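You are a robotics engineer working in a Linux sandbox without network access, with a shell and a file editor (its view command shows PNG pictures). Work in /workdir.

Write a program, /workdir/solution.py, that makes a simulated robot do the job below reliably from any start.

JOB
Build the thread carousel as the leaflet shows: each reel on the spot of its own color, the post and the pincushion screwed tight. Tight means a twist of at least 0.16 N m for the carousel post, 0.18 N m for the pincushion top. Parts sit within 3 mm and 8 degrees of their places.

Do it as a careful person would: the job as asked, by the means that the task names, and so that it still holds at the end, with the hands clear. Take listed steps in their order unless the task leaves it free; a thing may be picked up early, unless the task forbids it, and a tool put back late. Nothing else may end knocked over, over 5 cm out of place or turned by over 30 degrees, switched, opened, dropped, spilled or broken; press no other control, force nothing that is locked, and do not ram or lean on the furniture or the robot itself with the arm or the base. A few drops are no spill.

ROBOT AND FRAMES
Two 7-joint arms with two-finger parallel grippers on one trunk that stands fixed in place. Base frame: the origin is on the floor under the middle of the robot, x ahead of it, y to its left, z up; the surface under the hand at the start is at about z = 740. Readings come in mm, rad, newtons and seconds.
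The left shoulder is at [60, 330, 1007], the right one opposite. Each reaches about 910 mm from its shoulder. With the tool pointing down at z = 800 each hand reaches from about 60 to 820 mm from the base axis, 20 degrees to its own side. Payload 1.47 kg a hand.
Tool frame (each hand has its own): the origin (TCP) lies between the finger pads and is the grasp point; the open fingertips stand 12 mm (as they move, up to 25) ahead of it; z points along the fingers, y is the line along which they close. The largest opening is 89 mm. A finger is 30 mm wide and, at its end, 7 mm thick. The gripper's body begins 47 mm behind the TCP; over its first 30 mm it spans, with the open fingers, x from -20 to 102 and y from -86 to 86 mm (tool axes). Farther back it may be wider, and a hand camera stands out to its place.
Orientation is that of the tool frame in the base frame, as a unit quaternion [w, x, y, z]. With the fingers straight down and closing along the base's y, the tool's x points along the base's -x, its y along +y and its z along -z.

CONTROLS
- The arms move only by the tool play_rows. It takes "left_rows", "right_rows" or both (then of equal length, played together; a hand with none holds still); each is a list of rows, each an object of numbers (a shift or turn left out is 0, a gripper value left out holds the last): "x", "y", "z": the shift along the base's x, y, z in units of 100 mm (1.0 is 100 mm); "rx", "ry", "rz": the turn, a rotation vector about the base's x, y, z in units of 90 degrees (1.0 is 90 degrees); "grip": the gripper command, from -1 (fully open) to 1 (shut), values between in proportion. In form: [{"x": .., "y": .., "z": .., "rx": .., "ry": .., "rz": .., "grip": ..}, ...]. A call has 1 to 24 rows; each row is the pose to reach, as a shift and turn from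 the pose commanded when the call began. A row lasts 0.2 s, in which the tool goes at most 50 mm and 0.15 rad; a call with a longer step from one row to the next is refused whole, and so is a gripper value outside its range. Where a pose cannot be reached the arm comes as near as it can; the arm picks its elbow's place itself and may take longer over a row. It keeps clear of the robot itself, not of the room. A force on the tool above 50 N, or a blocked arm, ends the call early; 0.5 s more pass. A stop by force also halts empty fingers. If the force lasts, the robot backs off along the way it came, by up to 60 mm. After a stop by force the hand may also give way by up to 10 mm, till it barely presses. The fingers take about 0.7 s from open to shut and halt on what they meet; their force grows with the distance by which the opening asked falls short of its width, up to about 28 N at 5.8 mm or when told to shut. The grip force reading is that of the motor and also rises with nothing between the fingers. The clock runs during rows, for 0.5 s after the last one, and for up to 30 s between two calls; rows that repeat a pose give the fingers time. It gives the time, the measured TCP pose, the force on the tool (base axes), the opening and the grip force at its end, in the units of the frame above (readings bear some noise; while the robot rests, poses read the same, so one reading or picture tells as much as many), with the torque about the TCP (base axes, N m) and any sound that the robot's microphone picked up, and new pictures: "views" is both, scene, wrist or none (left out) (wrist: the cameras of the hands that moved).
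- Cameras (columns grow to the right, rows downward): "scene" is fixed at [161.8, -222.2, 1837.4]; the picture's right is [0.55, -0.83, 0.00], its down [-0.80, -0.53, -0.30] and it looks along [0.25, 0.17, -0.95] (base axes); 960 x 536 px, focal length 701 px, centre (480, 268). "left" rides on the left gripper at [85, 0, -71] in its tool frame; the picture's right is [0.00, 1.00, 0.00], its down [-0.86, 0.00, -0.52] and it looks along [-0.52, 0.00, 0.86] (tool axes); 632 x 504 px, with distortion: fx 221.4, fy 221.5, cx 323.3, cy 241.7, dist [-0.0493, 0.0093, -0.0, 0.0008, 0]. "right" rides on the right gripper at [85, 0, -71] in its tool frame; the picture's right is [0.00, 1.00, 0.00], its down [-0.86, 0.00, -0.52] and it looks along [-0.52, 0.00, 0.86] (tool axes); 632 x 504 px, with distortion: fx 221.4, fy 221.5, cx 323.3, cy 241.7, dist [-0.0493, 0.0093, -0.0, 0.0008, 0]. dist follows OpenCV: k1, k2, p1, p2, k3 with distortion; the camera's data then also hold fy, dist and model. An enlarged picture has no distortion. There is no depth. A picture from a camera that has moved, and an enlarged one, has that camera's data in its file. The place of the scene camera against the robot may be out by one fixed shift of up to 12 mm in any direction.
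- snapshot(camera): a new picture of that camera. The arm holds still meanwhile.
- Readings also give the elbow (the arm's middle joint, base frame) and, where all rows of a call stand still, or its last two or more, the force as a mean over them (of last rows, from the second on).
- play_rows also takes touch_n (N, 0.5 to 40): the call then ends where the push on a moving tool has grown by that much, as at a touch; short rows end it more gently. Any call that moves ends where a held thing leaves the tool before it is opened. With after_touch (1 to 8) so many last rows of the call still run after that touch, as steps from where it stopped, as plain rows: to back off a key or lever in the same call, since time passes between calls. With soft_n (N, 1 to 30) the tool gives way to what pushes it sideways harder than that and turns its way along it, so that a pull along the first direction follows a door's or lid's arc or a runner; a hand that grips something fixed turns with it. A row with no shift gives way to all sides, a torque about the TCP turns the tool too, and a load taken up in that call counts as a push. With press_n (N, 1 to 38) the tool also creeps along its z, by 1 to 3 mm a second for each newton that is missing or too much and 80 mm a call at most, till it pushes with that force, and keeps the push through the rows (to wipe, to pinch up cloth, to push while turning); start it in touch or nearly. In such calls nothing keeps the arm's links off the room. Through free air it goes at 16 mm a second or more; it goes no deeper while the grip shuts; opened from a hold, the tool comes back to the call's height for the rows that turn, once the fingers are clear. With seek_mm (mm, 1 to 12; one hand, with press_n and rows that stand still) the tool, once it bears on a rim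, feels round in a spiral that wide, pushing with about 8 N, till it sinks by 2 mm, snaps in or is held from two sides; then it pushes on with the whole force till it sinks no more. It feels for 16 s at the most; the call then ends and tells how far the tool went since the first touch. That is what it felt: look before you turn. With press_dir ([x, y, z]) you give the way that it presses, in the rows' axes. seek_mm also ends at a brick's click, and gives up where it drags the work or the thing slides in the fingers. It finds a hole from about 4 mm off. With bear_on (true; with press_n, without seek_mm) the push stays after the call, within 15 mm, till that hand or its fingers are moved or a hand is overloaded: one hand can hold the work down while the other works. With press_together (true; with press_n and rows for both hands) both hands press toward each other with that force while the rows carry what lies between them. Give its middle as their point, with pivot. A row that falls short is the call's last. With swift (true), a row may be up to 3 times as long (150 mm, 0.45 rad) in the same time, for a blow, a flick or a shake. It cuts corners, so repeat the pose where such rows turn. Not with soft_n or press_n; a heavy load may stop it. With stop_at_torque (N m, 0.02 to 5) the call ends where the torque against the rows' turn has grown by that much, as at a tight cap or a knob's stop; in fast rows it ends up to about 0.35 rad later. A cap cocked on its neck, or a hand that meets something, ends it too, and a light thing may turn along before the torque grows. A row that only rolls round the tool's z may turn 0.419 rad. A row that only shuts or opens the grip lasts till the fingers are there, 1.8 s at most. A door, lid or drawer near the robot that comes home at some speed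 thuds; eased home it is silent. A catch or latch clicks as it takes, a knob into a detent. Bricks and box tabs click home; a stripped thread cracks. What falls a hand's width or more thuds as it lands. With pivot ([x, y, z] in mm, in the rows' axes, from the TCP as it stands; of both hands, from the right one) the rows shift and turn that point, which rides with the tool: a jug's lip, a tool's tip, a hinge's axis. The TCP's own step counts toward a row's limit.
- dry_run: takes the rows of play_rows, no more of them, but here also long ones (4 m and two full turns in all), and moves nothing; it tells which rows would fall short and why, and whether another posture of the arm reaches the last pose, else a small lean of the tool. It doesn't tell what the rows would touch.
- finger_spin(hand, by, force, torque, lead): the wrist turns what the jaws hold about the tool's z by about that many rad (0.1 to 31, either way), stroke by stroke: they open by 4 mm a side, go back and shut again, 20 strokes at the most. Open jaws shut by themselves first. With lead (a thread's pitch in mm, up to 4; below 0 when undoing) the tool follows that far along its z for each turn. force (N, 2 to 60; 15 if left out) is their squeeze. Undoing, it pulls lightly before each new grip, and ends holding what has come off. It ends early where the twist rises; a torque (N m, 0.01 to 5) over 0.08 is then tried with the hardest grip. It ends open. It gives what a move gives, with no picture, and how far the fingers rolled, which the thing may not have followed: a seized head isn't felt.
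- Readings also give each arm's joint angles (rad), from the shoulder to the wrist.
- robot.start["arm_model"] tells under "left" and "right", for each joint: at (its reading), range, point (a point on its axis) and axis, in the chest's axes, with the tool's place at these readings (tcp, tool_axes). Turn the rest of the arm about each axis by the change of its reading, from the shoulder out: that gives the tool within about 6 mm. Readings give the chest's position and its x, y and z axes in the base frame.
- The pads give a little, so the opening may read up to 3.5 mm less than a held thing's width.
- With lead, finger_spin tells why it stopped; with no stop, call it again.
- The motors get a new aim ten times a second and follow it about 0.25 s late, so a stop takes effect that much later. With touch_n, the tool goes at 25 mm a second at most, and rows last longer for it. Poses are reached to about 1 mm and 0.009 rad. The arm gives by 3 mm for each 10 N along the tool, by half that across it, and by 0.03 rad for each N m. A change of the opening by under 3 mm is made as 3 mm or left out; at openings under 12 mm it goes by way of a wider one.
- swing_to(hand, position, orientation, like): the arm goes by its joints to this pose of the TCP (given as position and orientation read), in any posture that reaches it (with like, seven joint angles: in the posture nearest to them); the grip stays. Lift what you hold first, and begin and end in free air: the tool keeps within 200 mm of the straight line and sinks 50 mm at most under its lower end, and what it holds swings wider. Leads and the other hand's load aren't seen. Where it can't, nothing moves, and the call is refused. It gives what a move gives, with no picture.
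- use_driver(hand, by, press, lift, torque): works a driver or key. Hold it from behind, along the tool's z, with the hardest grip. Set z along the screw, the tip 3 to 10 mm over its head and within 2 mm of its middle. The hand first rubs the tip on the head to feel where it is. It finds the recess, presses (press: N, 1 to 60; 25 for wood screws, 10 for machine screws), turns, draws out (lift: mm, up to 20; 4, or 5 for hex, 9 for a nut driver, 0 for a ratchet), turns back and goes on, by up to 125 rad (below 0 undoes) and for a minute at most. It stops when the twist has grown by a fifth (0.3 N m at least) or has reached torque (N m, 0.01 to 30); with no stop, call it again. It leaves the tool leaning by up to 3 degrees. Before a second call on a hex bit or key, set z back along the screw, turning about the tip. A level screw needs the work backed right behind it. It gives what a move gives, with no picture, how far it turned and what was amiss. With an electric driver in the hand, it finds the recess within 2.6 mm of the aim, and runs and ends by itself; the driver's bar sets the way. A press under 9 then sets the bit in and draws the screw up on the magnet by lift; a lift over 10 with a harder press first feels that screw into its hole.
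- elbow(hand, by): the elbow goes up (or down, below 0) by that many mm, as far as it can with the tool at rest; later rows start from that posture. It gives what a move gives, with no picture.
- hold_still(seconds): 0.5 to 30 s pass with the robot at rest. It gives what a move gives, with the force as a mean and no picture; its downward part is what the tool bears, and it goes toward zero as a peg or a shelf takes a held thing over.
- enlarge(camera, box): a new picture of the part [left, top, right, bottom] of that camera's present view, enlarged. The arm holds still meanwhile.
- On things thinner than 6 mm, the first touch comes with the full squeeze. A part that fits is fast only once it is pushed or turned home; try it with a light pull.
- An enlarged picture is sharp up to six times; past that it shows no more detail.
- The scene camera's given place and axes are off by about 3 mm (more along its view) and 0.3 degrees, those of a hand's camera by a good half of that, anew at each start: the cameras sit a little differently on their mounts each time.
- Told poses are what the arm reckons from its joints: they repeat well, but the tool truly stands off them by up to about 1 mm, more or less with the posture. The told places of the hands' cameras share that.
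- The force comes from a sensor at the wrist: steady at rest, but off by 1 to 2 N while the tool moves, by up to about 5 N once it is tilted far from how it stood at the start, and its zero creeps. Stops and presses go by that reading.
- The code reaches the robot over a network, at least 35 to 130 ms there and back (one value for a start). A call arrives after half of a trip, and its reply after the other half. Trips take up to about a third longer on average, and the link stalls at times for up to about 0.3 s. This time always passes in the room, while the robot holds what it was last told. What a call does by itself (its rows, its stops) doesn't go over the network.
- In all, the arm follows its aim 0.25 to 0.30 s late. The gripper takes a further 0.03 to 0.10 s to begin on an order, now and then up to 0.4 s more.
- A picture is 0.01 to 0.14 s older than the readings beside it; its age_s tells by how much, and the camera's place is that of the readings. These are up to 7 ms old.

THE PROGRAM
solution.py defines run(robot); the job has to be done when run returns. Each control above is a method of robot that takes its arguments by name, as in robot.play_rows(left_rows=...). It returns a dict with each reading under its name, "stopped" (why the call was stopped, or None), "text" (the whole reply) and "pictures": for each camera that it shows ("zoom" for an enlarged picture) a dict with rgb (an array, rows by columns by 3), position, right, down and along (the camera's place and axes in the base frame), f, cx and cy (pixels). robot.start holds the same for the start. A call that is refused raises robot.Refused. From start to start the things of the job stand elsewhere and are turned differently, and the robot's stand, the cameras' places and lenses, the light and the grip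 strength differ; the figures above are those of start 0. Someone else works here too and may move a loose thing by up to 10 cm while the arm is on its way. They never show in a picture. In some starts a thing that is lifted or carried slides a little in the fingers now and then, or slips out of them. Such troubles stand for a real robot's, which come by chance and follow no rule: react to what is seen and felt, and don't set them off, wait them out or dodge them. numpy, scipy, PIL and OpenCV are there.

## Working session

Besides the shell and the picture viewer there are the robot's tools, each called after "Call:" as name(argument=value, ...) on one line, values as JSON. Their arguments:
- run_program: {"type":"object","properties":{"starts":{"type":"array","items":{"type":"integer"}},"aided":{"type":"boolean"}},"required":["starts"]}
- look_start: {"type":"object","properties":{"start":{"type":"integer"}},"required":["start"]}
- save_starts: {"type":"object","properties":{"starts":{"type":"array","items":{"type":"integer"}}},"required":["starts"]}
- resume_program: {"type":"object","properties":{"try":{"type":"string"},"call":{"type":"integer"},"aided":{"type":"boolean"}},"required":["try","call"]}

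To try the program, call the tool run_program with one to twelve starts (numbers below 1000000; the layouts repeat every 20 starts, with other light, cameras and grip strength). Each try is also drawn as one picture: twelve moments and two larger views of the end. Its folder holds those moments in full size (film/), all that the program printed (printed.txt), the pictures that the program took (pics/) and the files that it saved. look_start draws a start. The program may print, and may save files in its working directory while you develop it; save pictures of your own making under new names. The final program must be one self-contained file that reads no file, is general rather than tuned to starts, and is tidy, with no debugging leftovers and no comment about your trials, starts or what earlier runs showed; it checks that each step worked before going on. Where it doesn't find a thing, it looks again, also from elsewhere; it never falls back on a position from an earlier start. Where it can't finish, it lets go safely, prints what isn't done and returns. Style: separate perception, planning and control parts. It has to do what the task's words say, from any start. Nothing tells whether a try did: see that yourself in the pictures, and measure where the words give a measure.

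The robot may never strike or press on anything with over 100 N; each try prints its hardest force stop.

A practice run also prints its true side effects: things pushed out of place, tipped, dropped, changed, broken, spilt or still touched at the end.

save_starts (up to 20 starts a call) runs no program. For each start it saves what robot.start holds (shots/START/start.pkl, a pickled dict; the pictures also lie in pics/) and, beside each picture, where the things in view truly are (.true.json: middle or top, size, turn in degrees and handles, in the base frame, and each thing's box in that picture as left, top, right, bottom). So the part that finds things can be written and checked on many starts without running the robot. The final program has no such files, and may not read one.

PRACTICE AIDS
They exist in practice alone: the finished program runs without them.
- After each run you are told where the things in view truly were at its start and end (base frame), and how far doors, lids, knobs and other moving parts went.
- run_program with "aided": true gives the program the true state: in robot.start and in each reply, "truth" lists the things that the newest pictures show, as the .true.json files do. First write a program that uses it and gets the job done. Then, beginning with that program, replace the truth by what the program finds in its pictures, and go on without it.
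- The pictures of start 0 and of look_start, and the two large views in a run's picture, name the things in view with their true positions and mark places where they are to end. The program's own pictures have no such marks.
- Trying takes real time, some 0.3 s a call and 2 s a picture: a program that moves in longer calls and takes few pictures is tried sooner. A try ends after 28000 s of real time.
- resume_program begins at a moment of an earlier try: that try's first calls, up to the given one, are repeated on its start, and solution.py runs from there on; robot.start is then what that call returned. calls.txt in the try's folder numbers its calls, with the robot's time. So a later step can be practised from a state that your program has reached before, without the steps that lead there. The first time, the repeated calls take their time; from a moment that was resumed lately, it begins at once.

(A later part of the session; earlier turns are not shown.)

```bash
cd /workdir && ls && wc -l src/*.py && cat src/00_head.py src/10_geometry.py src/15_shapes.py src/20_parts.py
```

```text
__pycache__
dev
pics
runs
shots
solution.py
src
start0
tmp
   13 src/00_head.py
   80 src/10_geometry.py
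  108 src/15_shapes.py
  204 src/20_parts.py
  253 src/30_vision.py
  169 src/40_finding.py
  128 src/45_bench.py
   81 src/50_stance.py
  149 src/55_plan.py
  118 src/60_arm.py
  386 src/70_skills.py
  106 src/80_job.py
 1795 total
import math
from copy import copy
from dataclasses import dataclass
from functools import cached_property, partial
from itertools import combinations

import cv2
import numpy as np
from scipy.optimize import least_squares, linear_sum_assignment
from scipy.spatial import cKDTree
from scipy.spatial.transform import Rotation


# =============================================================================
# Geometry. Poses are 4 x 4 matrices; lengths are in mm, angles in rad.
# =============================================================================

X, Y, Z = np.eye(3)
DEG = math.pi / 180


def unit(v):
    return v / np.maximum(np.linalg.norm(v, axis=-1, keepdims=True), 1e-12)


def wrap(angle):
    return (angle + math.pi) % math.tau - math.pi


def heading(angle):
    return np.array([math.cos(angle), math.sin(angle), 0.0])


def azimuth(v):
    return math.atan2(v[1], v[0])


def rotation(vector):
    return cv2.Rodrigues(np.asarray(vector, float))[0]


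def rotation_vector(matrix):
    return Rotation.from_matrix(matrix).as_rotvec()


def turn_between(a, b):
    """The smallest rotation vector that takes the direction a to the direction b."""
    axis = np.cross(a, b)
    return unit(axis) * math.atan2(np.linalg.norm(axis), np.dot(a, b))


def make_pose(position=(0, 0, 0), axes=np.eye(3)):
    pose = np.eye(4)
    pose[:3, :3], pose[:3, 3] = axes, position
    return pose


def upright(position, yaw=0.0):
    return make_pose(position, rotation(yaw * Z))


def inverse(pose):
    return make_pose(-pose[:3, :3].T @ pose[:3, 3], pose[:3, :3].T)


def transform(pose, points):
    return np.asarray(points, float) @ pose[:3, :3].T + pose[:3, 3]


def shifted(pose, shift):
    return make_pose(pose[:3, 3] + shift, pose[:3, :3])


def turned(pose, vector, centre):
    """The pose after a turn by a rotation vector about a point."""
    turn = rotation(vector)
    return make_pose(centre + turn @ (pose[:3, 3] - centre), turn @ pose[:3, :3])


def lean(pose):
    """The angle between a pose's z axis and the vertical."""
    return math.acos(np.clip(pose[2, 2], -1, 1))


def flat_distance(a, b):
    return math.hypot(a[0] - b[0], a[1] - b[1])




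def difference(start, goal):
    """The shift and the rotation vector that lead from one pose to another."""
    return goal[:3, 3] - start[:3, 3], rotation_vector(goal[:3, :3] @ start[:3, :3].T)
class Lathe:
    """A body of revolution about a line parallel to z.

    Its profile runs from the bottom to the top. A row is (radius, height, material of the face
    that leads on to the next row). Rows listed in `smooth` show no crease, only an outline.
    """

    def __init__(self, profile, smooth=(), at=(0.0, 0.0)):
        self.profile = profile
        self.r, self.z = np.array([row[:2] for row in profile], float).T
        self.materials = [row[2] for row in profile[:-1]]
        self.at = np.array([at[0], at[1], 0.0])
        self.smooth = smooth
        steps = np.column_stack([np.diff(self.r), np.diff(self.z)])
        self.lengths = np.linalg.norm(steps, axis=1)
        self.normals = unit(steps[:, ::-1] * [1, -1])
        self.levels = np.linspace(self.z.min(), self.z.max(), 400)
        self.radii = np.zeros_like(self.levels)
        for i in np.flatnonzero(steps[:, 1] > 0):
            between = np.interp(self.levels, self.z[i:i + 2], self.r[i:i + 2], left=0, right=0)
            self.radii = np.maximum(self.radii, between)

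    def moved(self, shift):
        return Lathe([(radius, height + shift[2], *rest) for radius, height, *rest in self.profile], self.smooth, self.at + shift)

    @staticmethod
    def _around(radius, spacing):
        count = max(6, int(math.tau * radius / spacing))
        angles = (np.arange(count) + 0.37) * math.tau / count
        return np.column_stack([np.cos(angles), np.sin(angles), np.zeros(count)])

    def _along(self, face, spacing):
        count = max(1, round(self.lengths[face] / spacing))
        share = (np.arange(count) + 0.5) / count
        return (np.interp(share, (0, 1), values[face:face + 2]) for values in (self.r, self.z))

    def _normal(self, face, outward):
        radial, axial = self.normals[np.clip(face, 0, len(self.normals) - 1)]
        return radial * outward + axial * Z

    def faces(self, spacing):
        """Yields (material, points, normals, area of each point) for rings that cover the surface."""
        for face, material in enumerate(self.materials):
            radii, heights = self._along(face, spacing)
            for radius, height in zip(radii, heights):
                outward = self._around(radius, spacing)
                area = math.tau * radius * self.lengths[face] / (len(radii) * len(outward))
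                yield material, self.at + radius * outward + height * Z, self._normal(face, outward), area

    def edges(self, eye, spacing):
        """Yields (points, tangents) along the creases and outlines that face the eye."""
        for i in np.flatnonzero(self.r > 0):
            outward = self._around(self.r[i], spacing)
            ring = self.at + self.r[i] * outward + self.z[i] * Z
            below, above = ((self._normal(face, outward) * (eye - ring)).sum(1) > 0 for face in (i - 1, i))
            seen = below != above if i in self.smooth else below | above
            yield ring[seen], np.cross(Z, outward[seen])
        offset = eye - self.at
        for face in np.flatnonzero((self.normals[:, 0] > 0.05) & (self.lengths > 0.8 * spacing)):
            radial, axial = self.normals[face]
            cosine = (self.r[face] - axial / radial * (offset[2] - self.z[face])) / (math.hypot(*offset[:2]) + 1e-6)
            if abs(cosine) < 1:
                radii, heights = self._along(face, spacing)
                for side in (-1, 1):
                    outward = heading(azimuth(offset) + side * math.acos(cosine))
                    line = self.at + np.outer(radii, outward) + np.outer(heights, Z)
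                    yield line, np.tile(radial * Z - axial * outward, (len(line), 1))

    def hides(self, points, eye, slack=0.25):
        """Which of the points lie behind this body, as seen from the eye."""
        hidden = np.zeros(len(points), bool)
        if self.levels[-1] - self.levels[0] <= 2 * slack:
            return hidden
        rays, start = unit(eye - points), points - self.at
        flat = np.maximum((rays[:, :2] ** 2).sum(1), 1e-9)
        nearest = -(start[:, :2] * rays[:, :2]).sum(1) / flat
        miss = ((start[:, :2] + nearest[:, None] * rays[:, :2]) ** 2).sum(1)
        half = np.sqrt(np.maximum(self.r.max() ** 2 - miss, 0) / flat)
        rise = np.where(np.abs(rays[:, 2]) < 1e-6, 1e-6, rays[:, 2])
        low, high = np.sort([(self.levels[0] + slack - start[:, 2]) / rise,
                             (self.levels[-1] - slack - start[:, 2]) / rise], axis=0)
        enter = np.maximum(np.maximum(nearest - half, low), 0)
        leave = np.minimum(nearest + half, high)
        crossing = np.flatnonzero(leave > enter)
        if len(crossing):
            depth = np.linspace(enter[crossing], leave[crossing], 24).T
            path = start[crossing, None] + depth[..., None] * rays[crossing, None]
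            radius = np.minimum(np.interp(path[..., 2] - slack, self.levels, self.radii),
                                np.interp(path[..., 2] + slack, self.levels, self.radii))
            hidden[crossing] = (np.hypot(path[..., 0], path[..., 1]) < radius - slack).any(1)
        return hidden


def box_distances(points, boxes):
    """Distance of each point from each axis-aligned box, given as (low corner, high corner)."""
    outside = np.maximum(boxes[:, 0] - points[:, None], points[:, None] - boxes[:, 1])
    return np.linalg.norm(np.maximum(outside, 0), axis=2) + np.minimum(outside.max(2), 0)


def boxes_hide(points, eye, boxes):
    """Which of the points lie behind any of the boxes, as seen from the eye."""
    rays = points - eye
    rays = np.where(np.abs(rays) < 1e-9, 1e-9, rays)[:, None]
    low, high = (boxes[:, 0] - eye) / rays, (boxes[:, 1] - eye) / rays
    enter, leave = np.minimum(low, high).max(2), np.maximum(low, high).min(2)
    return ((enter < leave) & (enter < 1) & (leave > 0)).any(1)


# =============================================================================
# The kit, the leaflet's plan, and the hand
# =============================================================================

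class Kind:
    """A sort of part. Its origin is the middle of its foot, its z axis points up when it is mounted.

    marks    patches by which it is first noticed: (materials, radius, height)
    grip     (width between the pads, height of the fingertips) when it is taken from above
    waist    (width, height) at which it is taken when it lies on its side
    leans    angles of its axis from the vertical at which it can rest, other than upright
    repeats  how often its looks repeat in one turn about its axis; 0 if it is round
    squeeze  the share of its width that it keeps in the grip
    """

    def __init__(self, name, solids, marks, grip=None, waist=None, leans=(), repeats=0, squeeze=1.0):
        self.name, self.solids, self.marks = name, solids, marks
        self.grip, self.waist, self.repeats, self.squeeze = grip, waist, repeats, squeeze
        self.leans = [angle * DEG for angle in leans]
        self.radius = solids[0].r.max()
        self.height = max(solid.z.max() for solid in solids)
        self.size = math.hypot(self.radius, self.height / 2)
        self.middle = self.height / 2 * Z
        rings = [ring for solid in solids for ring in solid.faces(self.size / 6) if ring[0]]
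        counts = [len(ring[1]) for ring in rings]
        self.skin_materials = np.repeat([ring[0] for ring in rings], counts)
        self.skin_points = np.vstack([ring[1] for ring in rings])
        self.skin_normals = np.vstack([ring[2] for ring in rings])
        self.skin_areas = np.repeat([ring[3] for ring in rings], counts)
        self.hull = np.vstack([ring[1] for solid in solids for ring in solid.faces(6)])

    def hides(self, points, eye):
        return np.any([solid.hides(points, eye) for solid in self.solids], axis=0)

    def resting(self, place, tip=0.0, yaw=0.0):
        """The pose with the middle over the place, resting at its height, the axis tipped toward the yaw."""
        axes = rotation(yaw * Z) @ rotation(tip * Y)
        lowest = min((solid.z * math.cos(tip) - (solid.r + np.linalg.norm(solid.at)) * math.sin(tip)).min()
                     for solid in self.solids)
        return make_pose(place - (axes @ self.middle) * [1, 1, 0] - lowest * Z, axes)


def spool(bore, rim, core, flange, height, material, winding):
    return Lathe([(0, 0, "bore"), (bore, 0, material), (rim, 0, material), (rim, flange, material),
                  (core, flange, winding), (core, height - flange, material), (rim, height - flange, material),
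                  (rim, height, material), (bore, height, "bore"), (0, height)], smooth=(3, 5))


def peg(radius, foot, shoulder, tip, top, material, at=(0, 0)):
    return Lathe([(radius, foot, material), (radius, shoulder, material), (tip, top, material), (0, top)], (1,), at)


TABLE_LEVEL = 740.0
COLOURS = ("teal", "blue", "purple", "pink", "red", "orange", "yellow", "green")
BASE_TOP, STUD_TOP, BASE_PEG_TOP, SPOT_RADIUS = 24.0, 38.0, 60.0, 21.4
TIER_TOP, TIER_PEG_TOP, POST_SHOULDER = 7.0, 21.0, 85.0
SPOTS = [74.0 * heading(k * math.tau / 8) + BASE_TOP * Z for k in range(8)]
TIER_PEGS = [45.0 * heading(k * math.tau / 6) + TIER_TOP * Z for k in range(6)]

BASE = Kind("base",
            [Lathe([(0, 0, None), (100.5, 0, "wood"), (102.5, 2, "wood"), (102.5, 22, "wood"),
                    (100.7, BASE_TOP, "wood"), (51, BASE_TOP, "wood"), (0, BASE_TOP)], smooth=(1, 2, 3, 4, 5)),
             peg(3.75, BASE_TOP, 37, 3, STUD_TOP, None)]
            + [peg(3, BASE_TOP, 57, 1.5, BASE_PEG_TOP, None, spot) for spot in SPOTS]
            + [Lathe([(SPOT_RADIUS, BASE_TOP, None), (0, BASE_TOP)], at=spot) for spot in SPOTS],
            marks=[(("wood",) + COLOURS, 95, BASE_TOP)], repeats=8)
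POST = Kind("post",
            [Lathe([(0, 0, "bore"), (4.5, 0, "wood"), (18.2, 0, "wood"), (18.9, 0.8, "wood"), (18.9, 15.5, "wood"),
                    (18.1, 16.2, "wood"), (14.7, 16.2, "wood"), (14.7, 21, "wood"), (10.9, 27.7, "wood"),
                    (13.3, 49.6, "wood"), (11, 73.2, "wood"), (14.9, 78, "wood"), (14.9, POST_SHOULDER, "wood"),
                    (4, POST_SHOULDER, None), (4, 147, "steel"), (4, 157.2, "steel"), (3, 159, "steel"), (0, 159)],
                   smooth=(2, 5, 6, 7, 8, 9, 10, 15))],
            marks=[(("wood",), 16, 25)], grip=(8, 118), waist=(26.6, 50), leans=(93.4,))
REEL = Kind("reel", [spool(3.55, 16, 15, 4, 46, "beech", "thread")],
            marks=[(("beech",), 14, 46), (COLOURS, 12, 25)], grip=(32, 22), waist=(32, 33), leans=(90,))
TIER = Kind("upper tier",
            [Lathe([(0, 0, "bore"), (4.5, 0, "wood"), (60, 0, "wood"), (60, 6.2, "wood"), (59.2, TIER_TOP, "wood"),
                    (15, TIER_TOP, "wood"), (15, 21.3, "wood"), (14.3, 22, "wood"), (4.9, 22, "bore"), (0, 22)],
                   smooth=(4, 7))]
            + [peg(2.4, TIER_TOP, 18.5, 1.1, TIER_PEG_TOP, None, place) for place in TIER_PEGS],
            marks=[(("wood",), 55, TIER_TOP)], grip=(30, 9.5), repeats=6)
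BLACK_BOBBIN, WHITE_BOBBIN = (Kind(f"{shade} bobbin", [spool(2.95, 10.5, 9.5, 1, 12, shade, shade)],
                                   marks=[((shade,), 9, 12), (("bore",), 3, 12)], grip=(21, 2), waist=(21, 6), leans=(90,))
                              for shade in ("black", "white"))
THIMBLE = Kind("thimble",
               [Lathe([(0, 0, None), (9.7, 0, "brass"), (9.7, 2, "brass"), (9, 3.3, "brass"), (8, 19, "brass"),
                       (5, 22, "brass"), (0, 22)], smooth=(2, 3, 5))],
               marks=[(("brass",), 7, 14)], grip=(18, 5), waist=(18, 11), leans=(95.5,))
RIBBON = Kind("ribbon roll", [spool(4.5, 25.7, 24.7, 2, 20, "white", "ribbon")],
              marks=[(("bore",), 4.5, 20), (("ribbon",), 10, 20)], grip=(52, 9), waist=(52, 10),
              leans=(90,), squeeze=0.96)
TAPE = Kind("tape measure",
            [Lathe([(0, 0, "bore"), (4.55, 0, "yellow"), (23.3, 0, "yellow"), (24, 0.8, "yellow"), (24, 19.2, "yellow"),
                    (23.3, 20, "yellow"), (4.9, 20, "bore"), (0, 20)], smooth=(2, 4))],
            marks=[(("yellow",), 21, 20)], grip=(48, 5), waist=(48, 10), leans=(90,))
PINCUSHION = Kind("pincushion",
                  [Lathe([(0, 0, "wood"), (15.6, 0, "wood"), (15.6, 16, "red"), (25.1, 23.1, "red"), (26.8, 33.9, "red"),
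                          (21, 45.3, "red"), (10.3, 49, None), (0, 49)], smooth=(2, 3, 4, 5, 6))],
                  marks=[(("red",), 22, 36)], grip=(53.6, 22), waist=(53.6, 32), leans=(68,))
KIT = {BASE: 1, TIER: 1, POST: 1, PINCUSHION: 1, TAPE: 1, RIBBON: 1, REEL: 8, THIMBLE: 2, BLACK_BOBBIN: 2,
       WHITE_BOBBIN: 2}


class Thing:
    """One part and where it is: in the room, or on the part that carries it."""

    def __init__(self, kind, pose, colour=None, carrier=None):
        self.kind, self.local, self.colour, self.carrier = kind, pose, colour, carrier

    def __str__(self):
        return f"{self.colour} {self.kind.name}" if self.colour else self.kind.name

    @property
    def pose(self):
        return self.carrier.pose @ self.local if self.carrier else self.local

    @pose.setter
    def pose(self, pose):
        self.local = inverse(self.carrier.pose) @ pose if self.carrier else pose

    @property
    def middle(self):
        return transform(self.pose, self.kind.middle)

    @property
    def top(self):
        return self.hull()[:, 2].max()

    @property
    def standing(self):
        return lean(self.pose) < 25 * DEG

    def hull(self):
        return transform(self.pose, self.kind.hull)

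    def covers(self, points):
        """Which of the points lie in or close to the cylinder that holds it."""
        local = transform(inverse(self.pose), points) - self.kind.middle
        return ((np.hypot(local[..., 0], local[..., 1]) < self.kind.radius + 5)
                & (np.abs(local[..., 2]) < self.kind.height / 2 + (25 if self.standing else 5)))

    def hides(self, points, eye):
        into = inverse(self.pose)
        return self.kind.hides(transform(into, points), transform(into, eye))


@dataclass
class Step:
    """A step of the leaflet: the part, where it sits on its carrier, and how far the peg or rod reaches above that."""
    kind: Kind
    carrier: Kind
    place: np.ndarray
    depth: float
    colour: str = None
    twist: float = 0.0
    part: Thing = None
    done: bool = False

    @property
    def skew(self):
        """How far the mounted part is turned from its place."""
        return azimuth((inverse(self.place) @ self.part.local)[:3, 0])

    def __str__(self):
        return f"{self.colour} {self.kind.name}" if self.colour else self.kind.name


def leaflet_steps(spot_colours):
    """The steps in the leaflet's order. The tier's pegs are counted anticlockwise from the teal spot's side."""
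    teal = rotation(azimuth(SPOTS[spot_colours.index("teal")]) * Z)
    on_tier = ((BLACK_BOBBIN, 2), (BLACK_BOBBIN, 5), (WHITE_BOBBIN, 1), (WHITE_BOBBIN, 4), (THIMBLE, 0), (THIMBLE, 3))
    stack = POST_SHOULDER + np.cumsum([0, TIER.height, RIBBON.height, TAPE.height])
    tier, ribbon, tape, top = (Step(kind, POST, upright(height * Z), POST.height - height)
                               for kind, height in zip((TIER, RIBBON, TAPE, PINCUSHION), stack))
    top.twist = 0.18
    return ([Step(POST, BASE, make_pose(BASE_TOP * Z, teal), STUD_TOP - BASE_TOP, twist=0.16)]
            + [Step(REEL, BASE, upright(SPOTS[spot_colours.index(colour)]), BASE_PEG_TOP - BASE_TOP, colour)
               for colour in ("blue", "teal", "green", "yellow", "orange", "red", "pink", "purple")]
            + [tier] + [Step(kind, TIER, upright(TIER_PEGS[peg]), TIER_PEG_TOP - TIER_TOP) for kind, peg in on_tier]
            + [ribbon, tape, top])


FULL_GAP = 88.8
TOOL_DOWN = np.diag([-1.0, 1.0, -1.0])
HAND_BODY = [((-27, -53, -100), (27, 53, -46)), ((-38, -50, -185), (38, 50, -100)),
             ((-61, -18, -122), (-30, 18, -80)), ((-55, -55, -300), (55, 55, -185))]
HAND_CAMERA = [((74, -24, -103), (113, 24, -60)), ((35, -10, -130), (85, 10, -86))]


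def fingertip(gap):
    """How far the fingertips stand ahead of the TCP: they swing on 55 mm links."""
    return math.sqrt(55 ** 2 - (gap / 2 - 8.9) ** 2) - 30


def hand_boxes(gap, camera=True):
    """The hand as boxes in the tool frame."""
    tip, boxes = fingertip(gap), []
    for half_width, inner, outer, front, back in ((15, 0, 7, 0, 45), (9, 7, 14, 11, 45), (15, 0, 23, 38, 62),
                                                  (7, 0, 36, 52, 72), (7, 0, 50, 66, 100)):
        boxes += [((-half_width, gap / 2 + inner, tip - back), (half_width, gap / 2 + outer, tip - front)),
                  ((-half_width, -gap / 2 - outer, tip - back), (half_width, -gap / 2 - inner, tip - front))]
    return np.array(boxes + HAND_BODY + (HAND_CAMERA if camera else []), float)
```

```bash
cd /workdir && cat src/70_skills.py
```

```text
# =============================================================================
# Control: looking, taking and placing
# =============================================================================

SURVEY_HEIGHT = 260.0
SURVEY_STATIONS = ((440, 480), (480, 290), (480, 180), (480, 70), (480, -40))
SURVEY_BOXES = ((50, 35, 360, 282), (286, 35, 596, 282))
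CALIBRATION_STANCES = ((-2.1, 0, 0), (-1.2, 16, 0), (-0.3, 0, 18), (0.8, -12, 0), (1.9, 0, -18))
LEANING_STANCES, PLUMB_STANCES = ((45, 0), (52, 0), (30, 1), (22, 1)), ((0, 0), (0, 1), (15, 0), (-15, 1), (-15, 0), (15, 1))
PITCH, STROKE, TWIST_MARGIN = 1.25, 4.6, 0.08


class Hand:
    """One arm at work on the bench."""

    def __init__(self, robot, side, bench):
        self.arm, self.bench = Arm(robot, side), bench
        self.linkage, self.planner = self.arm.linkage, Planner(bench, self.arm.linkage)
        self.sign, self.load, self.parked = self.linkage.sign, None, False

    def station(self, x, y):
        return tool_pose([x, self.sign * y, self.bench.level + SURVEY_HEIGHT], self.sign * 90 * DEG)

    def wake(self):
        self.arm.swing(self.station(340, 480))
        self.parked = True

    def park(self):
        if not self.parked:
            self.travel(self.station(340, 480))
            self.parked = True

    def travel(self, goal):
        self.parked = False
        for corner in self.planner.route(self.arm.aim, goal, self.arm.gap, self.load):
            shift, vector = difference(self.arm.aim, corner)
            if np.linalg.norm(shift) > 0.5 or np.linalg.norm(vector) > 0.005:
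                self.arm.move(corner)
                self.check_load()

    def holds(self):
        return self.arm.gap > self.held_width - 4

    def check_load(self):
        if self.load and not self.holds():
            raise Trouble(f"the {self.load} has slipped out of the {self.arm.side} hand")

    def survey(self):
        """Views of this arm's side of the table."""
        views = []
        for x, y in SURVEY_STATIONS:
            self.travel(self.station(x, y))
            views += [self.arm.enlarge(box) for box in SURVEY_BOXES]
        self.arm.camera.table_colour = table_colour(views, self.bench.level)
        return views

    def look_from(self, thing, distance, roll, tilt=(0, 0, 0)):
        """A view of a thing from a distance, or None if the hand can't get there."""
        tool = self.planner.viewpoint(thing.middle, distance, roll, self.arm.mount, tilt)
        if tool is None or not self.arm.reaches(shifted(tool, 40 * Z), tool):
            return None
        self.travel(tool)
        return self.arm.look(thing.hull())

    def calibrate(self):
        base = self.bench.first(BASE)
        views = [self.look_from(base, 255, roll, np.array([about_x, about_y, 0]) * DEG)
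                 for roll, about_x, about_y in CALIBRATION_STANCES]
        views = [view for view in views if view]
        if len(views) < 3:
            raise Trouble(f"the {self.arm.side} camera can't get round the base")
        correction, pose, misfit = calibrate(views, base.pose, self.bench.level)
        log("calibrated", self.arm.side, correction[:3, 3], rotation_vector(correction[:3, :3]) / DEG, pose[:3, 3], round(misfit, 2))
        if misfit > 0.8:
            raise Trouble(f"the {self.arm.side} camera's views of the base disagree")
        self.arm.camera.correction, base.pose = correction, pose

    def find_again(self, thing):
        if not self.bench.settle(self.arm.look(thing.hull(), 22), thing, 10):
            raise Trouble(f"the {thing} is not where it was")

    def close_on(self, thing, grasp, gap, width):
        """Comes down on a part, to the tool pose that `grasp` gives for it after a last look, and shuts the fingers."""
        rise = self.planner.lift(grasp(), gap, thing.top)
        self.arm.open(gap)
        self.travel(shifted(grasp(), rise * Z))
        self.find_again(thing)
        if np.linalg.norm(difference(self.arm.aim, shifted(grasp(), rise * Z))[0]) > 4:
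            self.arm.move(shifted(grasp(), rise * Z))
        if not self.arm.advance(grasp(), touch_n=6):
            raise Trouble(f"the fingers met something on their way to the {thing}")
        self.arm.shut()
        log("  grip", self.arm.gap, self.arm.read("ft_force"), self.arm.read("joint angles"))
        if not width * thing.kind.squeeze - 5 < self.arm.gap < width + 3:
            raise Trouble(f"the fingers have missed the {thing}")

    def take(self, thing, grasp, gap, width):
        self.close_on(thing, grasp, gap, width)
        local = inverse(self.arm.pose) @ thing.pose
        thing.carrier, thing.local = self.arm, shifted(local, -transform(local, thing.kind.middle)[1] * Y)
        self.load, self.held_width = thing, self.arm.gap
        self.weigh_up_load(leeway=3.0)

    def reaches(self, *tools):
        """Whether the arm can come down to each of these poses in turn."""
        return self.arm.reaches(*(shifted(tool, rise * Z) for tool in tools for rise in (60, 0, 60)))

    def pick(self, thing):
        """Takes a standing part from above. False if this hand can't get at it."""
        for yaw, tilt, gap in self.planner.grasps(thing, self.arm.aim)[:18:3]:
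            if self.reaches(top_grasp(thing, yaw, tilt)):
                log(" pick", thing, self.arm.side, round(yaw / DEG), round(tilt / DEG), gap)
                self.take(thing, lambda: top_grasp(thing, yaw, tilt), gap, thing.kind.grip[0])
                return True
        return False

    def free_placing(self, thing, grasp, tip, suits=lambda pose: True):
        """A pose on a free part of the table, upright or tipped, to which the arm can bring a part from a grasp."""
        held = inverse(grasp) @ thing.pose
        for place in self.bench.free_places(thing, thing.middle, self.sign)[:10]:
            poses = [pose for pose in (thing.kind.resting(place, tip, yaw) for yaw in YAWS) if suits(pose)]
            gap = self.arm.gap if self.load else thing.kind.waist[0]
            for pose in self.planner.placings(thing, held, poses, gap, grasp)[:6:2] if poses else ():
                if self.reaches(grasp, pose @ inverse(held)):
                    return pose
        return None

    def shift_lying(self, thing, stances, tip, suits=lambda pose: True):
        """Takes a lying part by its waist and puts it down elsewhere, tipped so much. False if this hand can't."""
        for tilt, reverse, gap in self.planner.side_grasps(thing, self.arm.aim, stances):
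            grasp = partial(side_grasp, thing, self.bench.level, tilt, reverse)
            goal = self.free_placing(thing, grasp(), tip, suits) if self.reaches(grasp()) else None
            if goal is not None:
                log(" shift lying", thing, self.arm.side, round(tilt / DEG), reverse, gap, goal[:3, 3], tip)
                self.take(thing, grasp, gap, thing.kind.waist[0])
                self.set_down(goal)
                return True
        return False

    def stand_up(self, thing):
        """Stands a lying part on the table, first laying it round if the wrist can't lean over it as it lies."""
        def handy(pose):
            return abs(wrap(azimuth(pose[:3, 2]) - self.linkage.bearing(pose[:3, 3]))) < 60 * DEG

        return (self.shift_lying(thing, LEANING_STANCES, 0.0)
                or self.shift_lying(thing, PLUMB_STANCES, thing.kind.leans[0], handy)
                and self.shift_lying(thing, LEANING_STANCES, 0.0))

    def over(self, pose, rise=0.0):
        """The tool pose that holds the load so much above a pose."""
        return shifted(pose @ inverse(self.load.local), rise * Z)

    def weigh_up_load(self, leeway=0.5):
        """Looks at how the part lies in the fingers. It has slid if it is farther than the leeway from where it was."""
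        load = self.load
        view = self.arm.look(load.hull(), 12).squeezed(load.kind.squeeze)
        fit = self.bench.fit_gripped(view, load)
        moved = np.linalg.norm(transform(fit.pose, load.kind.middle) - load.middle)
        axes = self.arm.pose[:3, :3]
        log("  held", view.name, (transform(fit.pose, load.kind.middle) - load.middle) @ axes, f"{fit.edges:.2f} {fit.colours:.2f}")
        if moved > leeway or fit.edges < 0.7:
            slid = self.bench.fit_slid(view, load)
            log("   SLID" if slid.edges > fit.edges + (0.15 if moved < leeway else -0.03) else "   loose", (transform(slid.pose, load.kind.middle) - load.middle) @ axes, difference(load.pose, slid.pose)[1] @ axes / DEG, f"{slid.edges:.2f}")
            if slid.edges > fit.edges + (0.15 if moved < leeway else -0.03):
                fit = slid
        load.pose = fit.pose

    def let_go(self, pose, carrier=None):
        """Opens the fingers on the load, which is then at that pose, and lifts the hand off it."""
        load, self.load = self.load, None
        self.arm.open(self.arm.gap + RELEASE_PLAY + 2)
        load.carrier = carrier
        load.pose = pose
        self.arm.move(shifted(self.arm.aim, self.planner.lift(self.arm.aim, self.arm.gap, load.top) * Z))

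    def set_down(self, pose):
        self.travel(self.over(pose, ABOVE_LOOSE_PARTS))
        self.weigh_up_load()
        self.arm.move(self.over(pose, ABOVE_LOOSE_PARTS - 4))
        if self.arm.advance(self.over(pose, 5), touch_n=5):
            self.arm.advance(self.over(pose, -3), step=2, touch_n=3)
        log("  down", self.load.pose[:3, 3] - pose[:3, 3], (self.arm.stopped or "")[:60])
        self.check_load()
        if self.load.pose[2, 3] > pose[2, 3] + 6:
            raise Trouble(f"something is in the way of the {self.load}")
        self.let_go(pose)

    def withdraw(self):
        """After a trouble: puts down what the hand still holds, and gets it out of the way."""
        if self.load and not self.holds():
            self.bench.things.remove(self.load)
            self.load = None
        if self.load:
            lying = lean(self.load.pose) > 45 * DEG
            goal = self.free_placing(self.load, self.arm.aim, self.load.kind.leans[0] if lying else 0.0)
            if goal is None:
                raise Trouble(f"there is no place to put the {self.load} down")
            self.set_down(goal)
        elif not self.parked:
            self.arm.open(self.arm.gap + RELEASE_PLAY)
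        self.park()

    def sight(self, carrier):
        """Looks at where the carousel and the carrier on it stand now."""
        base = self.bench.first(BASE)
        if not self.bench.settle(self.arm.look(base.hull(), 5), base, 4):
            raise Trouble("the base is not where it was")
        if carrier is not base and not self.bench.settle(self.arm.look(carrier.hull(), 8), carrier, 3, 12 * DEG):
            raise Trouble(f"the {carrier} is not where it should be")

    def lower(self, level, feel, **options):
        """Lowers the load straight down to a level. False if it sticks, even after feeling round where that is asked."""
        for _ in range(6):
            height = self.load.pose[2, 3]
            if height < level + 0.7 or self.arm.advance(shifted(self.arm.aim, (level - height) * Z), **options):
                return True
            self.check_load()
            log("   lower", round(level, 1), self.load.pose[:3, 3], self.arm.read("ft_force"))
            if self.load.pose[2, 3] > max(height - 0.7, level + 1.5):
                if feel:
                    self.arm.play([self.arm.aim] * 2, press_n=8, seek_mm=2, press_dir=[0, 0, -1])
                    log("   SEEK", self.load.pose[:3, 3], self.arm.read("ft_force"), self.arm.reading["time_s"], self.arm.stopped)
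                if self.load.pose[2, 3] > height - 1.5:
                    return False
            elif self.load.pose[2, 3] <= level + 1.5:
                return True
        return False

    def line_up(self, step):
        """Brings the part in the hand near its peg or rod and looks at both. Returns the pose in which it is to sit."""
        load, carrier = self.load, self.bench.first(step.carrier)
        turns = np.arange(load.kind.repeats) * math.tau / load.kind.repeats if load.kind.repeats else YAWS
        poses = [carrier.pose @ step.place @ upright((0, 0, 0), turn) for turn in turns]
        pose = next((pose for pose in self.planner.placings(load, load.local, poses, self.arm.gap, self.arm.aim)[:8]
                     if self.reaches(self.over(pose, step.depth - 14))), None)
        if pose is None:
            raise Trouble(f"the {self.arm.side} hand can't get the {load} to its place")
        local, peg_top = inverse(carrier.pose) @ pose, pose[:3, 3] + step.depth * Z
        self.travel(self.planner.sighting(self.over(pose, step.depth + 20), load, self.arm.mount, peg_top))
        self.sight(carrier)
        self.weigh_up_load()
        return carrier.pose @ local

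    def insert(self, step, seat):
        """Lowers the part in the hand onto its peg or rod. Returns how far above its seat it has stopped."""
        load, level = self.load, seat[2, 3]
        self.arm.move(self.over(seat, step.depth + 12))
        self.arm.advance(self.over(seat, step.depth + 3), touch_n=5)
        log("  above", load.pose[:3, 3] - seat[:3, 3])
        if self.lower(level + step.depth - 4, False, step=2, touch_n=4):
            if step.twist:
                self.arm.advance(shifted(self.arm.aim, (level - load.pose[2, 3]) * Z), step=2, touch_n=4)
            else:
                self.lower(level - 0.3, step.carrier is POST, touch_n=6)
        log("  in", load.pose[:3, 3] - seat[:3, 3], self.arm.read("ft_force"), self.arm.gap, bool(self.arm.stopped))
        self.check_load()
        return load.pose[2, 3] - level

    def mount(self, step):
        """Puts the part in the hand in its place; one that is to be screwed on is left on the start of its thread."""
        carrier, part = self.bench.first(step.carrier), self.load
        for offset in (0, 0, 2, -2):
            seat = self.line_up(step)
            short = self.insert(step, shifted(seat, offset * heading(yaw_and_tilt(self.over(seat))[0])))
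            if short < min(step.depth - 5, 10):
                break
            log("  STUCK", short)
            self.arm.move(shifted(self.arm.aim, (step.depth + 20 - short) * Z))
        else:
            raise Trouble(f"the {part} sticks {short:.0f} mm above its seat")
        step.part = part
        if step.twist:
            self.arm.open(self.arm.gap + RELEASE_PLAY)
            self.load, part.carrier, part.local = None, carrier, shifted(step.place, short * Z)
        else:
            self.let_go(carrier.pose @ step.place, carrier)
            self.check_seat(step)

    def check_seat(self, step):
        part = step.part
        if not (self.bench.settle(self.arm.look(part.hull(), 10), part, 4)
                and flat_distance(part.local[:3, 3], step.place[:3, 3]) < 2):
            log("NOT SEATED?")

    def square(self, step):
        """Turns the tier on its rod till its pegs stand where the leaflet has them."""
        tier = step.part
        for _ in range(3):
            self.look_from(tier, 210, self.linkage.roll(self.arm.aim))
            self.sight(tier)
            log("  skew", step.skew / DEG)
            if abs(step.skew) < 1.0 * DEG:
                return
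            yaw, tilt, gap = next(iter(self.planner.grasps(tier, self.arm.aim)), (0, 0, 0))
            if not gap:
                break
            self.close_on(tier, lambda: top_grasp(tier, yaw, tilt), gap, TIER.grip[0])
            before = self.arm.pose
            self.arm.move(turned(self.arm.aim, -step.skew * Z, tier.middle), turn=0.03)
            self.load = tier
            self.let_go(turned(tier.pose, difference(before, self.arm.pose)[1] * Z, tier.middle), tier.carrier)
        raise Trouble("the upper tier can't be turned into line")

    def twist(self, axis):
        """The torque, in N m, with which the hand turns something clockwise about an upright axis."""
        lever = (self.arm.pose[:3, 3] - axis) / 1000
        return self.arm.read("torque")[2] + np.cross(lever, self.arm.read("ft_force"))[2]

    def rolled(self, thing, roll):
        """The grasp from above on a standing part with that roll of the wrist, counted clockwise."""
        return top_grasp(thing, self.linkage.bearing(thing.middle) + math.pi - roll)

    def run_down(self, step, strokes):
        """Turns a part down its thread, stroke by stroke. True if it has met its seat; the fingers then stay shut."""
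        part = step.part
        width, play = part.kind.grip[0], RELEASE_PLAY if part.kind is POST else 18
        for _ in range(strokes):
            if np.linalg.norm(difference(self.arm.aim, self.rolled(part, 0))[0]) > 20:
                self.close_on(part, partial(self.rolled, part, -STROKE / 2), width + 22, width)
            else:
                self.arm.roll(self.rolled(part, -STROKE / 2))
                self.arm.shut()
            part.local = shifted(part.local, -min(PITCH * STROKE / math.tau, (part.local - step.place)[2, 3]) * Z)
            if part.kind is POST:
                self.arm.roll(self.rolled(part, STROKE / 2))
            elif not self.arm.advance(self.rolled(part, STROKE / 2), stop_at_torque=0.12):
                log("  stroke stop", self.arm.read("position"), self.arm.read("torque"), self.arm.read("joint angles")[6])
                return True
            log("  stroke", self.arm.read("position"), self.arm.gap, self.arm.read("ft_force"), self.arm.read("torque"))
            self.arm.open(self.arm.gap + play)
        return False

    def tighten(self, step, most, idle=0.0):
        """Turns the part in the fingers on, by so much at most. True once it holds against the twist asked and a margin."""
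        axis, start, twists, angle = step.part.middle, self.arm.aim, [0.0], 0.0
        while angle < most and min(twists[-2:]) < step.twist + TWIST_MARGIN:
            angle += 0.05 if twists[-1] < step.twist + TWIST_MARGIN else 0.02
            self.arm.play([turned(start, -angle * Z, axis)] * 2)
            twists.append(self.twist(axis) - idle)
        log("  twists", np.array(twists), "idle", round(idle, 2))
        return min(twists[-2:]) >= step.twist + TWIST_MARGIN

    def tighten_collar(self, step):
        """Tightens the post by its collar, since its thin rod slips in the fingers. True if it is tight."""
        post, gap = step.part, COLLAR_WIDTH + 16
        self.arm.open(gap)
        self.arm.move(shifted(self.arm.aim, 70 * Z))
        post.local = step.place
        points = self.planner.near(post.middle, post)
        yaws = best_first((min(self.planner.merit(collar_grasp(post, yaw - turn), gap, points, post.top, self.arm.aim) for turn in (0, 1))
                           - 2 * abs(self.linkage.roll(collar_grasp(post, yaw - 0.5))), yaw) for yaw in YAWS)
        yaw = next((yaw for yaw in yaws if self.reaches(collar_grasp(post, yaw), collar_grasp(post, yaw - 1))), None)
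        if yaw is None:
            raise Trouble("the hand can't get at the post's collar")
        rise = self.planner.lift(collar_grasp(post, yaw), gap, post.top)
        self.travel(shifted(collar_grasp(post, yaw), rise * Z))
        self.arm.move(collar_grasp(post, yaw))
        self.bench.settle(self.arm.look(post.hull(), 8), post, 3)
        idle = self.twist(post.middle)
        self.arm.shut()
        tight = self.tighten(step, 1.0, idle)
        self.arm.open(gap)
        self.arm.move(shifted(self.arm.aim, rise * Z))
        return tight

    def screw(self, step):
        """Screws a part that stands on its thread tight."""
        for strokes in (7, 4, 4):
            seated = self.run_down(step, strokes)
            if step.kind is POST:
                tight = self.tighten_collar(step)
            else:
                tight = seated and self.tighten(step, 0.5)
                self.arm.open(step.kind.grip[0] + 18)
            if tight:
                step.part.local = step.place
                if step.kind is not POST:
                    self.arm.move(shifted(self.arm.aim, 60 * Z))
                return self.check_seat(step)
        raise Trouble(f"the {step} doesn't get tight")


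def log(*words):
    print(*words)
```

```bash
cd /workdir && cat src/60_arm.py src/80_job.py
```

```text
# =============================================================================
# Control: one arm with its gripper and its camera
# =============================================================================

class Trouble(Exception):
    """A step has not worked out."""


class Refusal(Trouble):
    """The robot has not taken an order."""


class Arm:
    ROWS_A_CALL = 24

    def __init__(self, robot, side):
        self.robot, self.side, self.reading = robot, side, dict(robot.start)
        chest = make_pose(robot.start["chest position"], np.transpose(robot.start["chest axes"]))
        self.linkage = Linkage(transform(chest, robot.start["arm_model"][side]["point"][0]))
        self.camera, self.lens = Camera(), robot.start["pictures"][side]
        self.mount = inverse(self.pose) @ camera_pose(self.lens)
        self.aim, self.stopped = self.pose, None

    def read(self, name):
        return self.reading[f"{self.side}_{name}"]

    @property
    def pose(self):
        w, x, y, z = self.read("orientation")
        return make_pose(self.read("position"), Rotation.from_quat([x, y, z, w]).as_matrix())

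    @property
    def gap(self):
        return self.read("finger_gap")

    def call(self, control, **arguments):
        try:
            reply = getattr(self.robot, control)(**arguments)
        except self.robot.Refused as refusal:
            raise Refusal(f"the {self.side} arm refused: {refusal}") from refusal
        self.reading.update(reply)
        self.stopped = reply["stopped"]
        return reply

    def rows(self, poses):
        steps = (difference(self.aim, pose) for pose in poses)
        return [dict(zip(("x", "y", "z", "rx", "ry", "rz"), [*map(float, shift / 100), *map(float, vector / (90 * DEG))]))
                for shift, vector in steps]

    def reaches(self, *goals):
        """Whether the arm can go through these poses in turn."""
        poses = []
        for start, goal in zip((self.aim, *goals), goals):
            poses += self.linkage.way(start, goal, 200, 1.2)
        return "fall short" not in self.robot.dry_run(**{f"{self.side}_rows": self.rows(poses[:24])})["text"]

    def play(self, poses, **options):
        """Plays poses as rows, and keeps track of the pose that the arm aims at. False if the rows were stopped."""
        self.call("play_rows", **{f"{self.side}_rows": self.rows(poses)}, **options)
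        shift, vector = difference(poses[-1], self.pose)
        if self.stopped or np.linalg.norm(shift) > 1.5 or np.linalg.norm(vector) > 0.015:
            self.aim = self.pose
        else:
            self.aim = shifted(turned(poses[-1], 0.25 * vector, poses[-1][:3, 3]), 0.25 * shift)
        return not self.stopped

    def advance(self, goal, step=ROW_SHIFT, turn=ROW_TURN, **options):
        """Moves toward a pose. False if something stopped the hand."""
        poses = self.linkage.way(self.aim, goal, step, turn) + [goal]
        calls = np.array_split(poses, math.ceil(len(poses) / self.ROWS_A_CALL))
        return all(self.play(part, **options) for part in calls)

    def move(self, goal, **options):
        """Moves to a pose and checks that the hand has got there."""
        if not self.advance(goal, **options):
            raise Trouble(f"the {self.side} hand was stopped: {self.stopped}")
        shift, vector = difference(goal, self.pose)
        if np.linalg.norm(shift) > 4 or np.linalg.norm(vector) > 0.05:
            raise Trouble(f"the {self.side} hand fell short by {np.linalg.norm(shift):.0f} mm")

    def roll(self, goal):
        """Moves to a pose that differs mainly by a roll of the wrist; briskly if the robot takes it for a pure one."""
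        try:
            self.move(goal, turn=FAST_ROLL)
        except Refusal:
            self.move(goal)

    def swing(self, goal):
        """Goes to a pose by the joints, into the usual posture."""
        x, y, z, w = map(float, Rotation.from_matrix(goal[:3, :3]).as_quat())
        self.call("swing_to", hand=self.side, position=goal[:3, 3].tolist(), orientation=[w, x, y, z],
                  like=self.linkage.posture(goal))
        self.aim = self.pose

    def open(self, gap):
        self.call("play_rows", **{f"{self.side}_rows": [{"grip": 1 - 2 * min(gap / FULL_GAP, 1.0)}]})

    def shut(self):
        self.open(0)

    def enlarge(self, box):
        picture = self.call("enlarge", camera=self.side, box=[float(edge) for edge in box])["pictures"]["zoom"]
        return View(picture, self.camera, self.pose, self.gap)

    def look(self, points, margin=15.0):
        """A view that frames the points with a margin, as far as the camera sees them."""
        local = transform(inverse(self.pose @ self.mount), points)
        local[:, 2] = np.maximum(local[:, 2], 0.45 * np.linalg.norm(local, axis=1))
        lens, size = self.lens, np.array(self.lens["rgb"].shape[1::-1])
        matrix = np.array([[lens["f"], 0, lens["cx"]], [0, lens["f"], lens["cy"]], [0, 0, 1]])
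        pixels = cv2.projectPoints(local, np.zeros(3), np.zeros(3), matrix, np.array(lens["dist"], float))[0][:, 0]
        border = margin * lens["f"] / np.median(local[:, 2])
        low, high = np.clip(pixels.min(0) - border, 0, size), np.clip(pixels.max(0) + border, 0, size)
        half = size / 2 * np.clip(((high - low) / size).max(), 1 / 6, 0.99)
        centre = np.clip((low + high) / 2, half + 1, size - half - 1)
        return self.enlarge([*(centre - half), *(centre + half)])


# =============================================================================
# The job
# =============================================================================

ATTEMPTS = 4


class Job:
    def __init__(self, robot):
        self.bench = Bench()
        self.hands = [Hand(robot, side, self.bench) for side in ("left", "right")]
        self.steps = []

    def engage(self, hand):
        """Gets the other arm out of the way, and this one into its usual posture."""
        for other in self.hands:
            if other is not hand:
                other.park()
        if abs(hand.arm.read("joint angles")[2]) > 1.3:
            log(" posture", hand.arm.read("joint angles"))
            hand.park()
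            hand.wake()
        return hand

    def review(self):
        views = [view for hand in self.hands for view in self.engage(hand).survey()]
        before = list(self.bench.things)
        self.bench.forget_loose_parts()
        self.bench.take_stock(views)
        log("stock", [k.name for k in self.bench.missing()], views[0].name)
        log([(str(t), t.middle.round().tolist(), round(lean(t.pose) / DEG), round(float(t.quality), 2)) for t in self.bench.things
             if not t.carrier and not any(o.kind is t.kind and np.linalg.norm(o.middle - t.middle) < 8 for o in before)])

    def prepare(self):
        for hand in self.hands:
            hand.wake()
        self.review()
        for hand in self.hands[::-1]:
            self.engage(hand).calibrate()
        self.steps = leaflet_steps(self.bench.spot_colours)

    def handiest(self, thing):
        return sorted(self.hands, key=lambda hand: -hand.sign * thing.middle[1])

    def fetch(self, step):
        """Takes the part for a step from the table, and returns the hand that holds it."""
        part = next((thing for thing in self.bench.things
                     if thing.kind is step.kind and thing.colour == step.colour and not thing.carrier), None)
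        if not part:
            raise Trouble(f"no {step} is to be seen")
        hands = self.handiest(part)
        if not part.standing and not any(self.engage(hand).stand_up(part) for hand in hands):
            raise Trouble(f"neither hand can stand the {part} up")
        hand = next((hand for hand in hands if self.engage(hand).pick(part)), None)
        if not hand:
            raise Trouble(f"neither hand can get at the {part}")
        return hand

    def at_work(self):
        """The hand that is over the table, or else the one that is nearer to the carousel."""
        return self.engage(min(self.handiest(self.bench.first(BASE)), key=lambda hand: hand.parked))

    def do(self, step):
        if step.kind is RIBBON:
            self.at_work().square(next(step for step in self.steps if step.kind is TIER))
        if not step.part:
            self.fetch(step).mount(step)
        if step.twist:
            self.at_work().screw(step)
        step.done = True

    def build(self):
        for step in self.steps:
            for attempt in range(ATTEMPTS):
                if step.done:
                    break
                checkpoint(self, step)
                try:
                    self.do(step)
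                except Trouble as trouble:
                    print(f"TROUBLE {step}: {trouble}")
                    for hand in self.hands:
                        hand.withdraw()
                    self.review()
            if not step.done:
                break
        else:
            hand, step = self.at_work(), next(step for step in self.steps if step.kind is TIER)
            hand.look_from(step.part, 230, 1.5)
            hand.sight(step.part)
            log("FINAL skew", step.skew / DEG)
        for hand in self.hands:
            hand.park()
        print("NOT DONE", [str(step) for step in self.steps if not step.done])


def checkpoint(job, step):
    pass


def run(robot):
    job = Job(robot)
    job.prepare()
    job.build()
```

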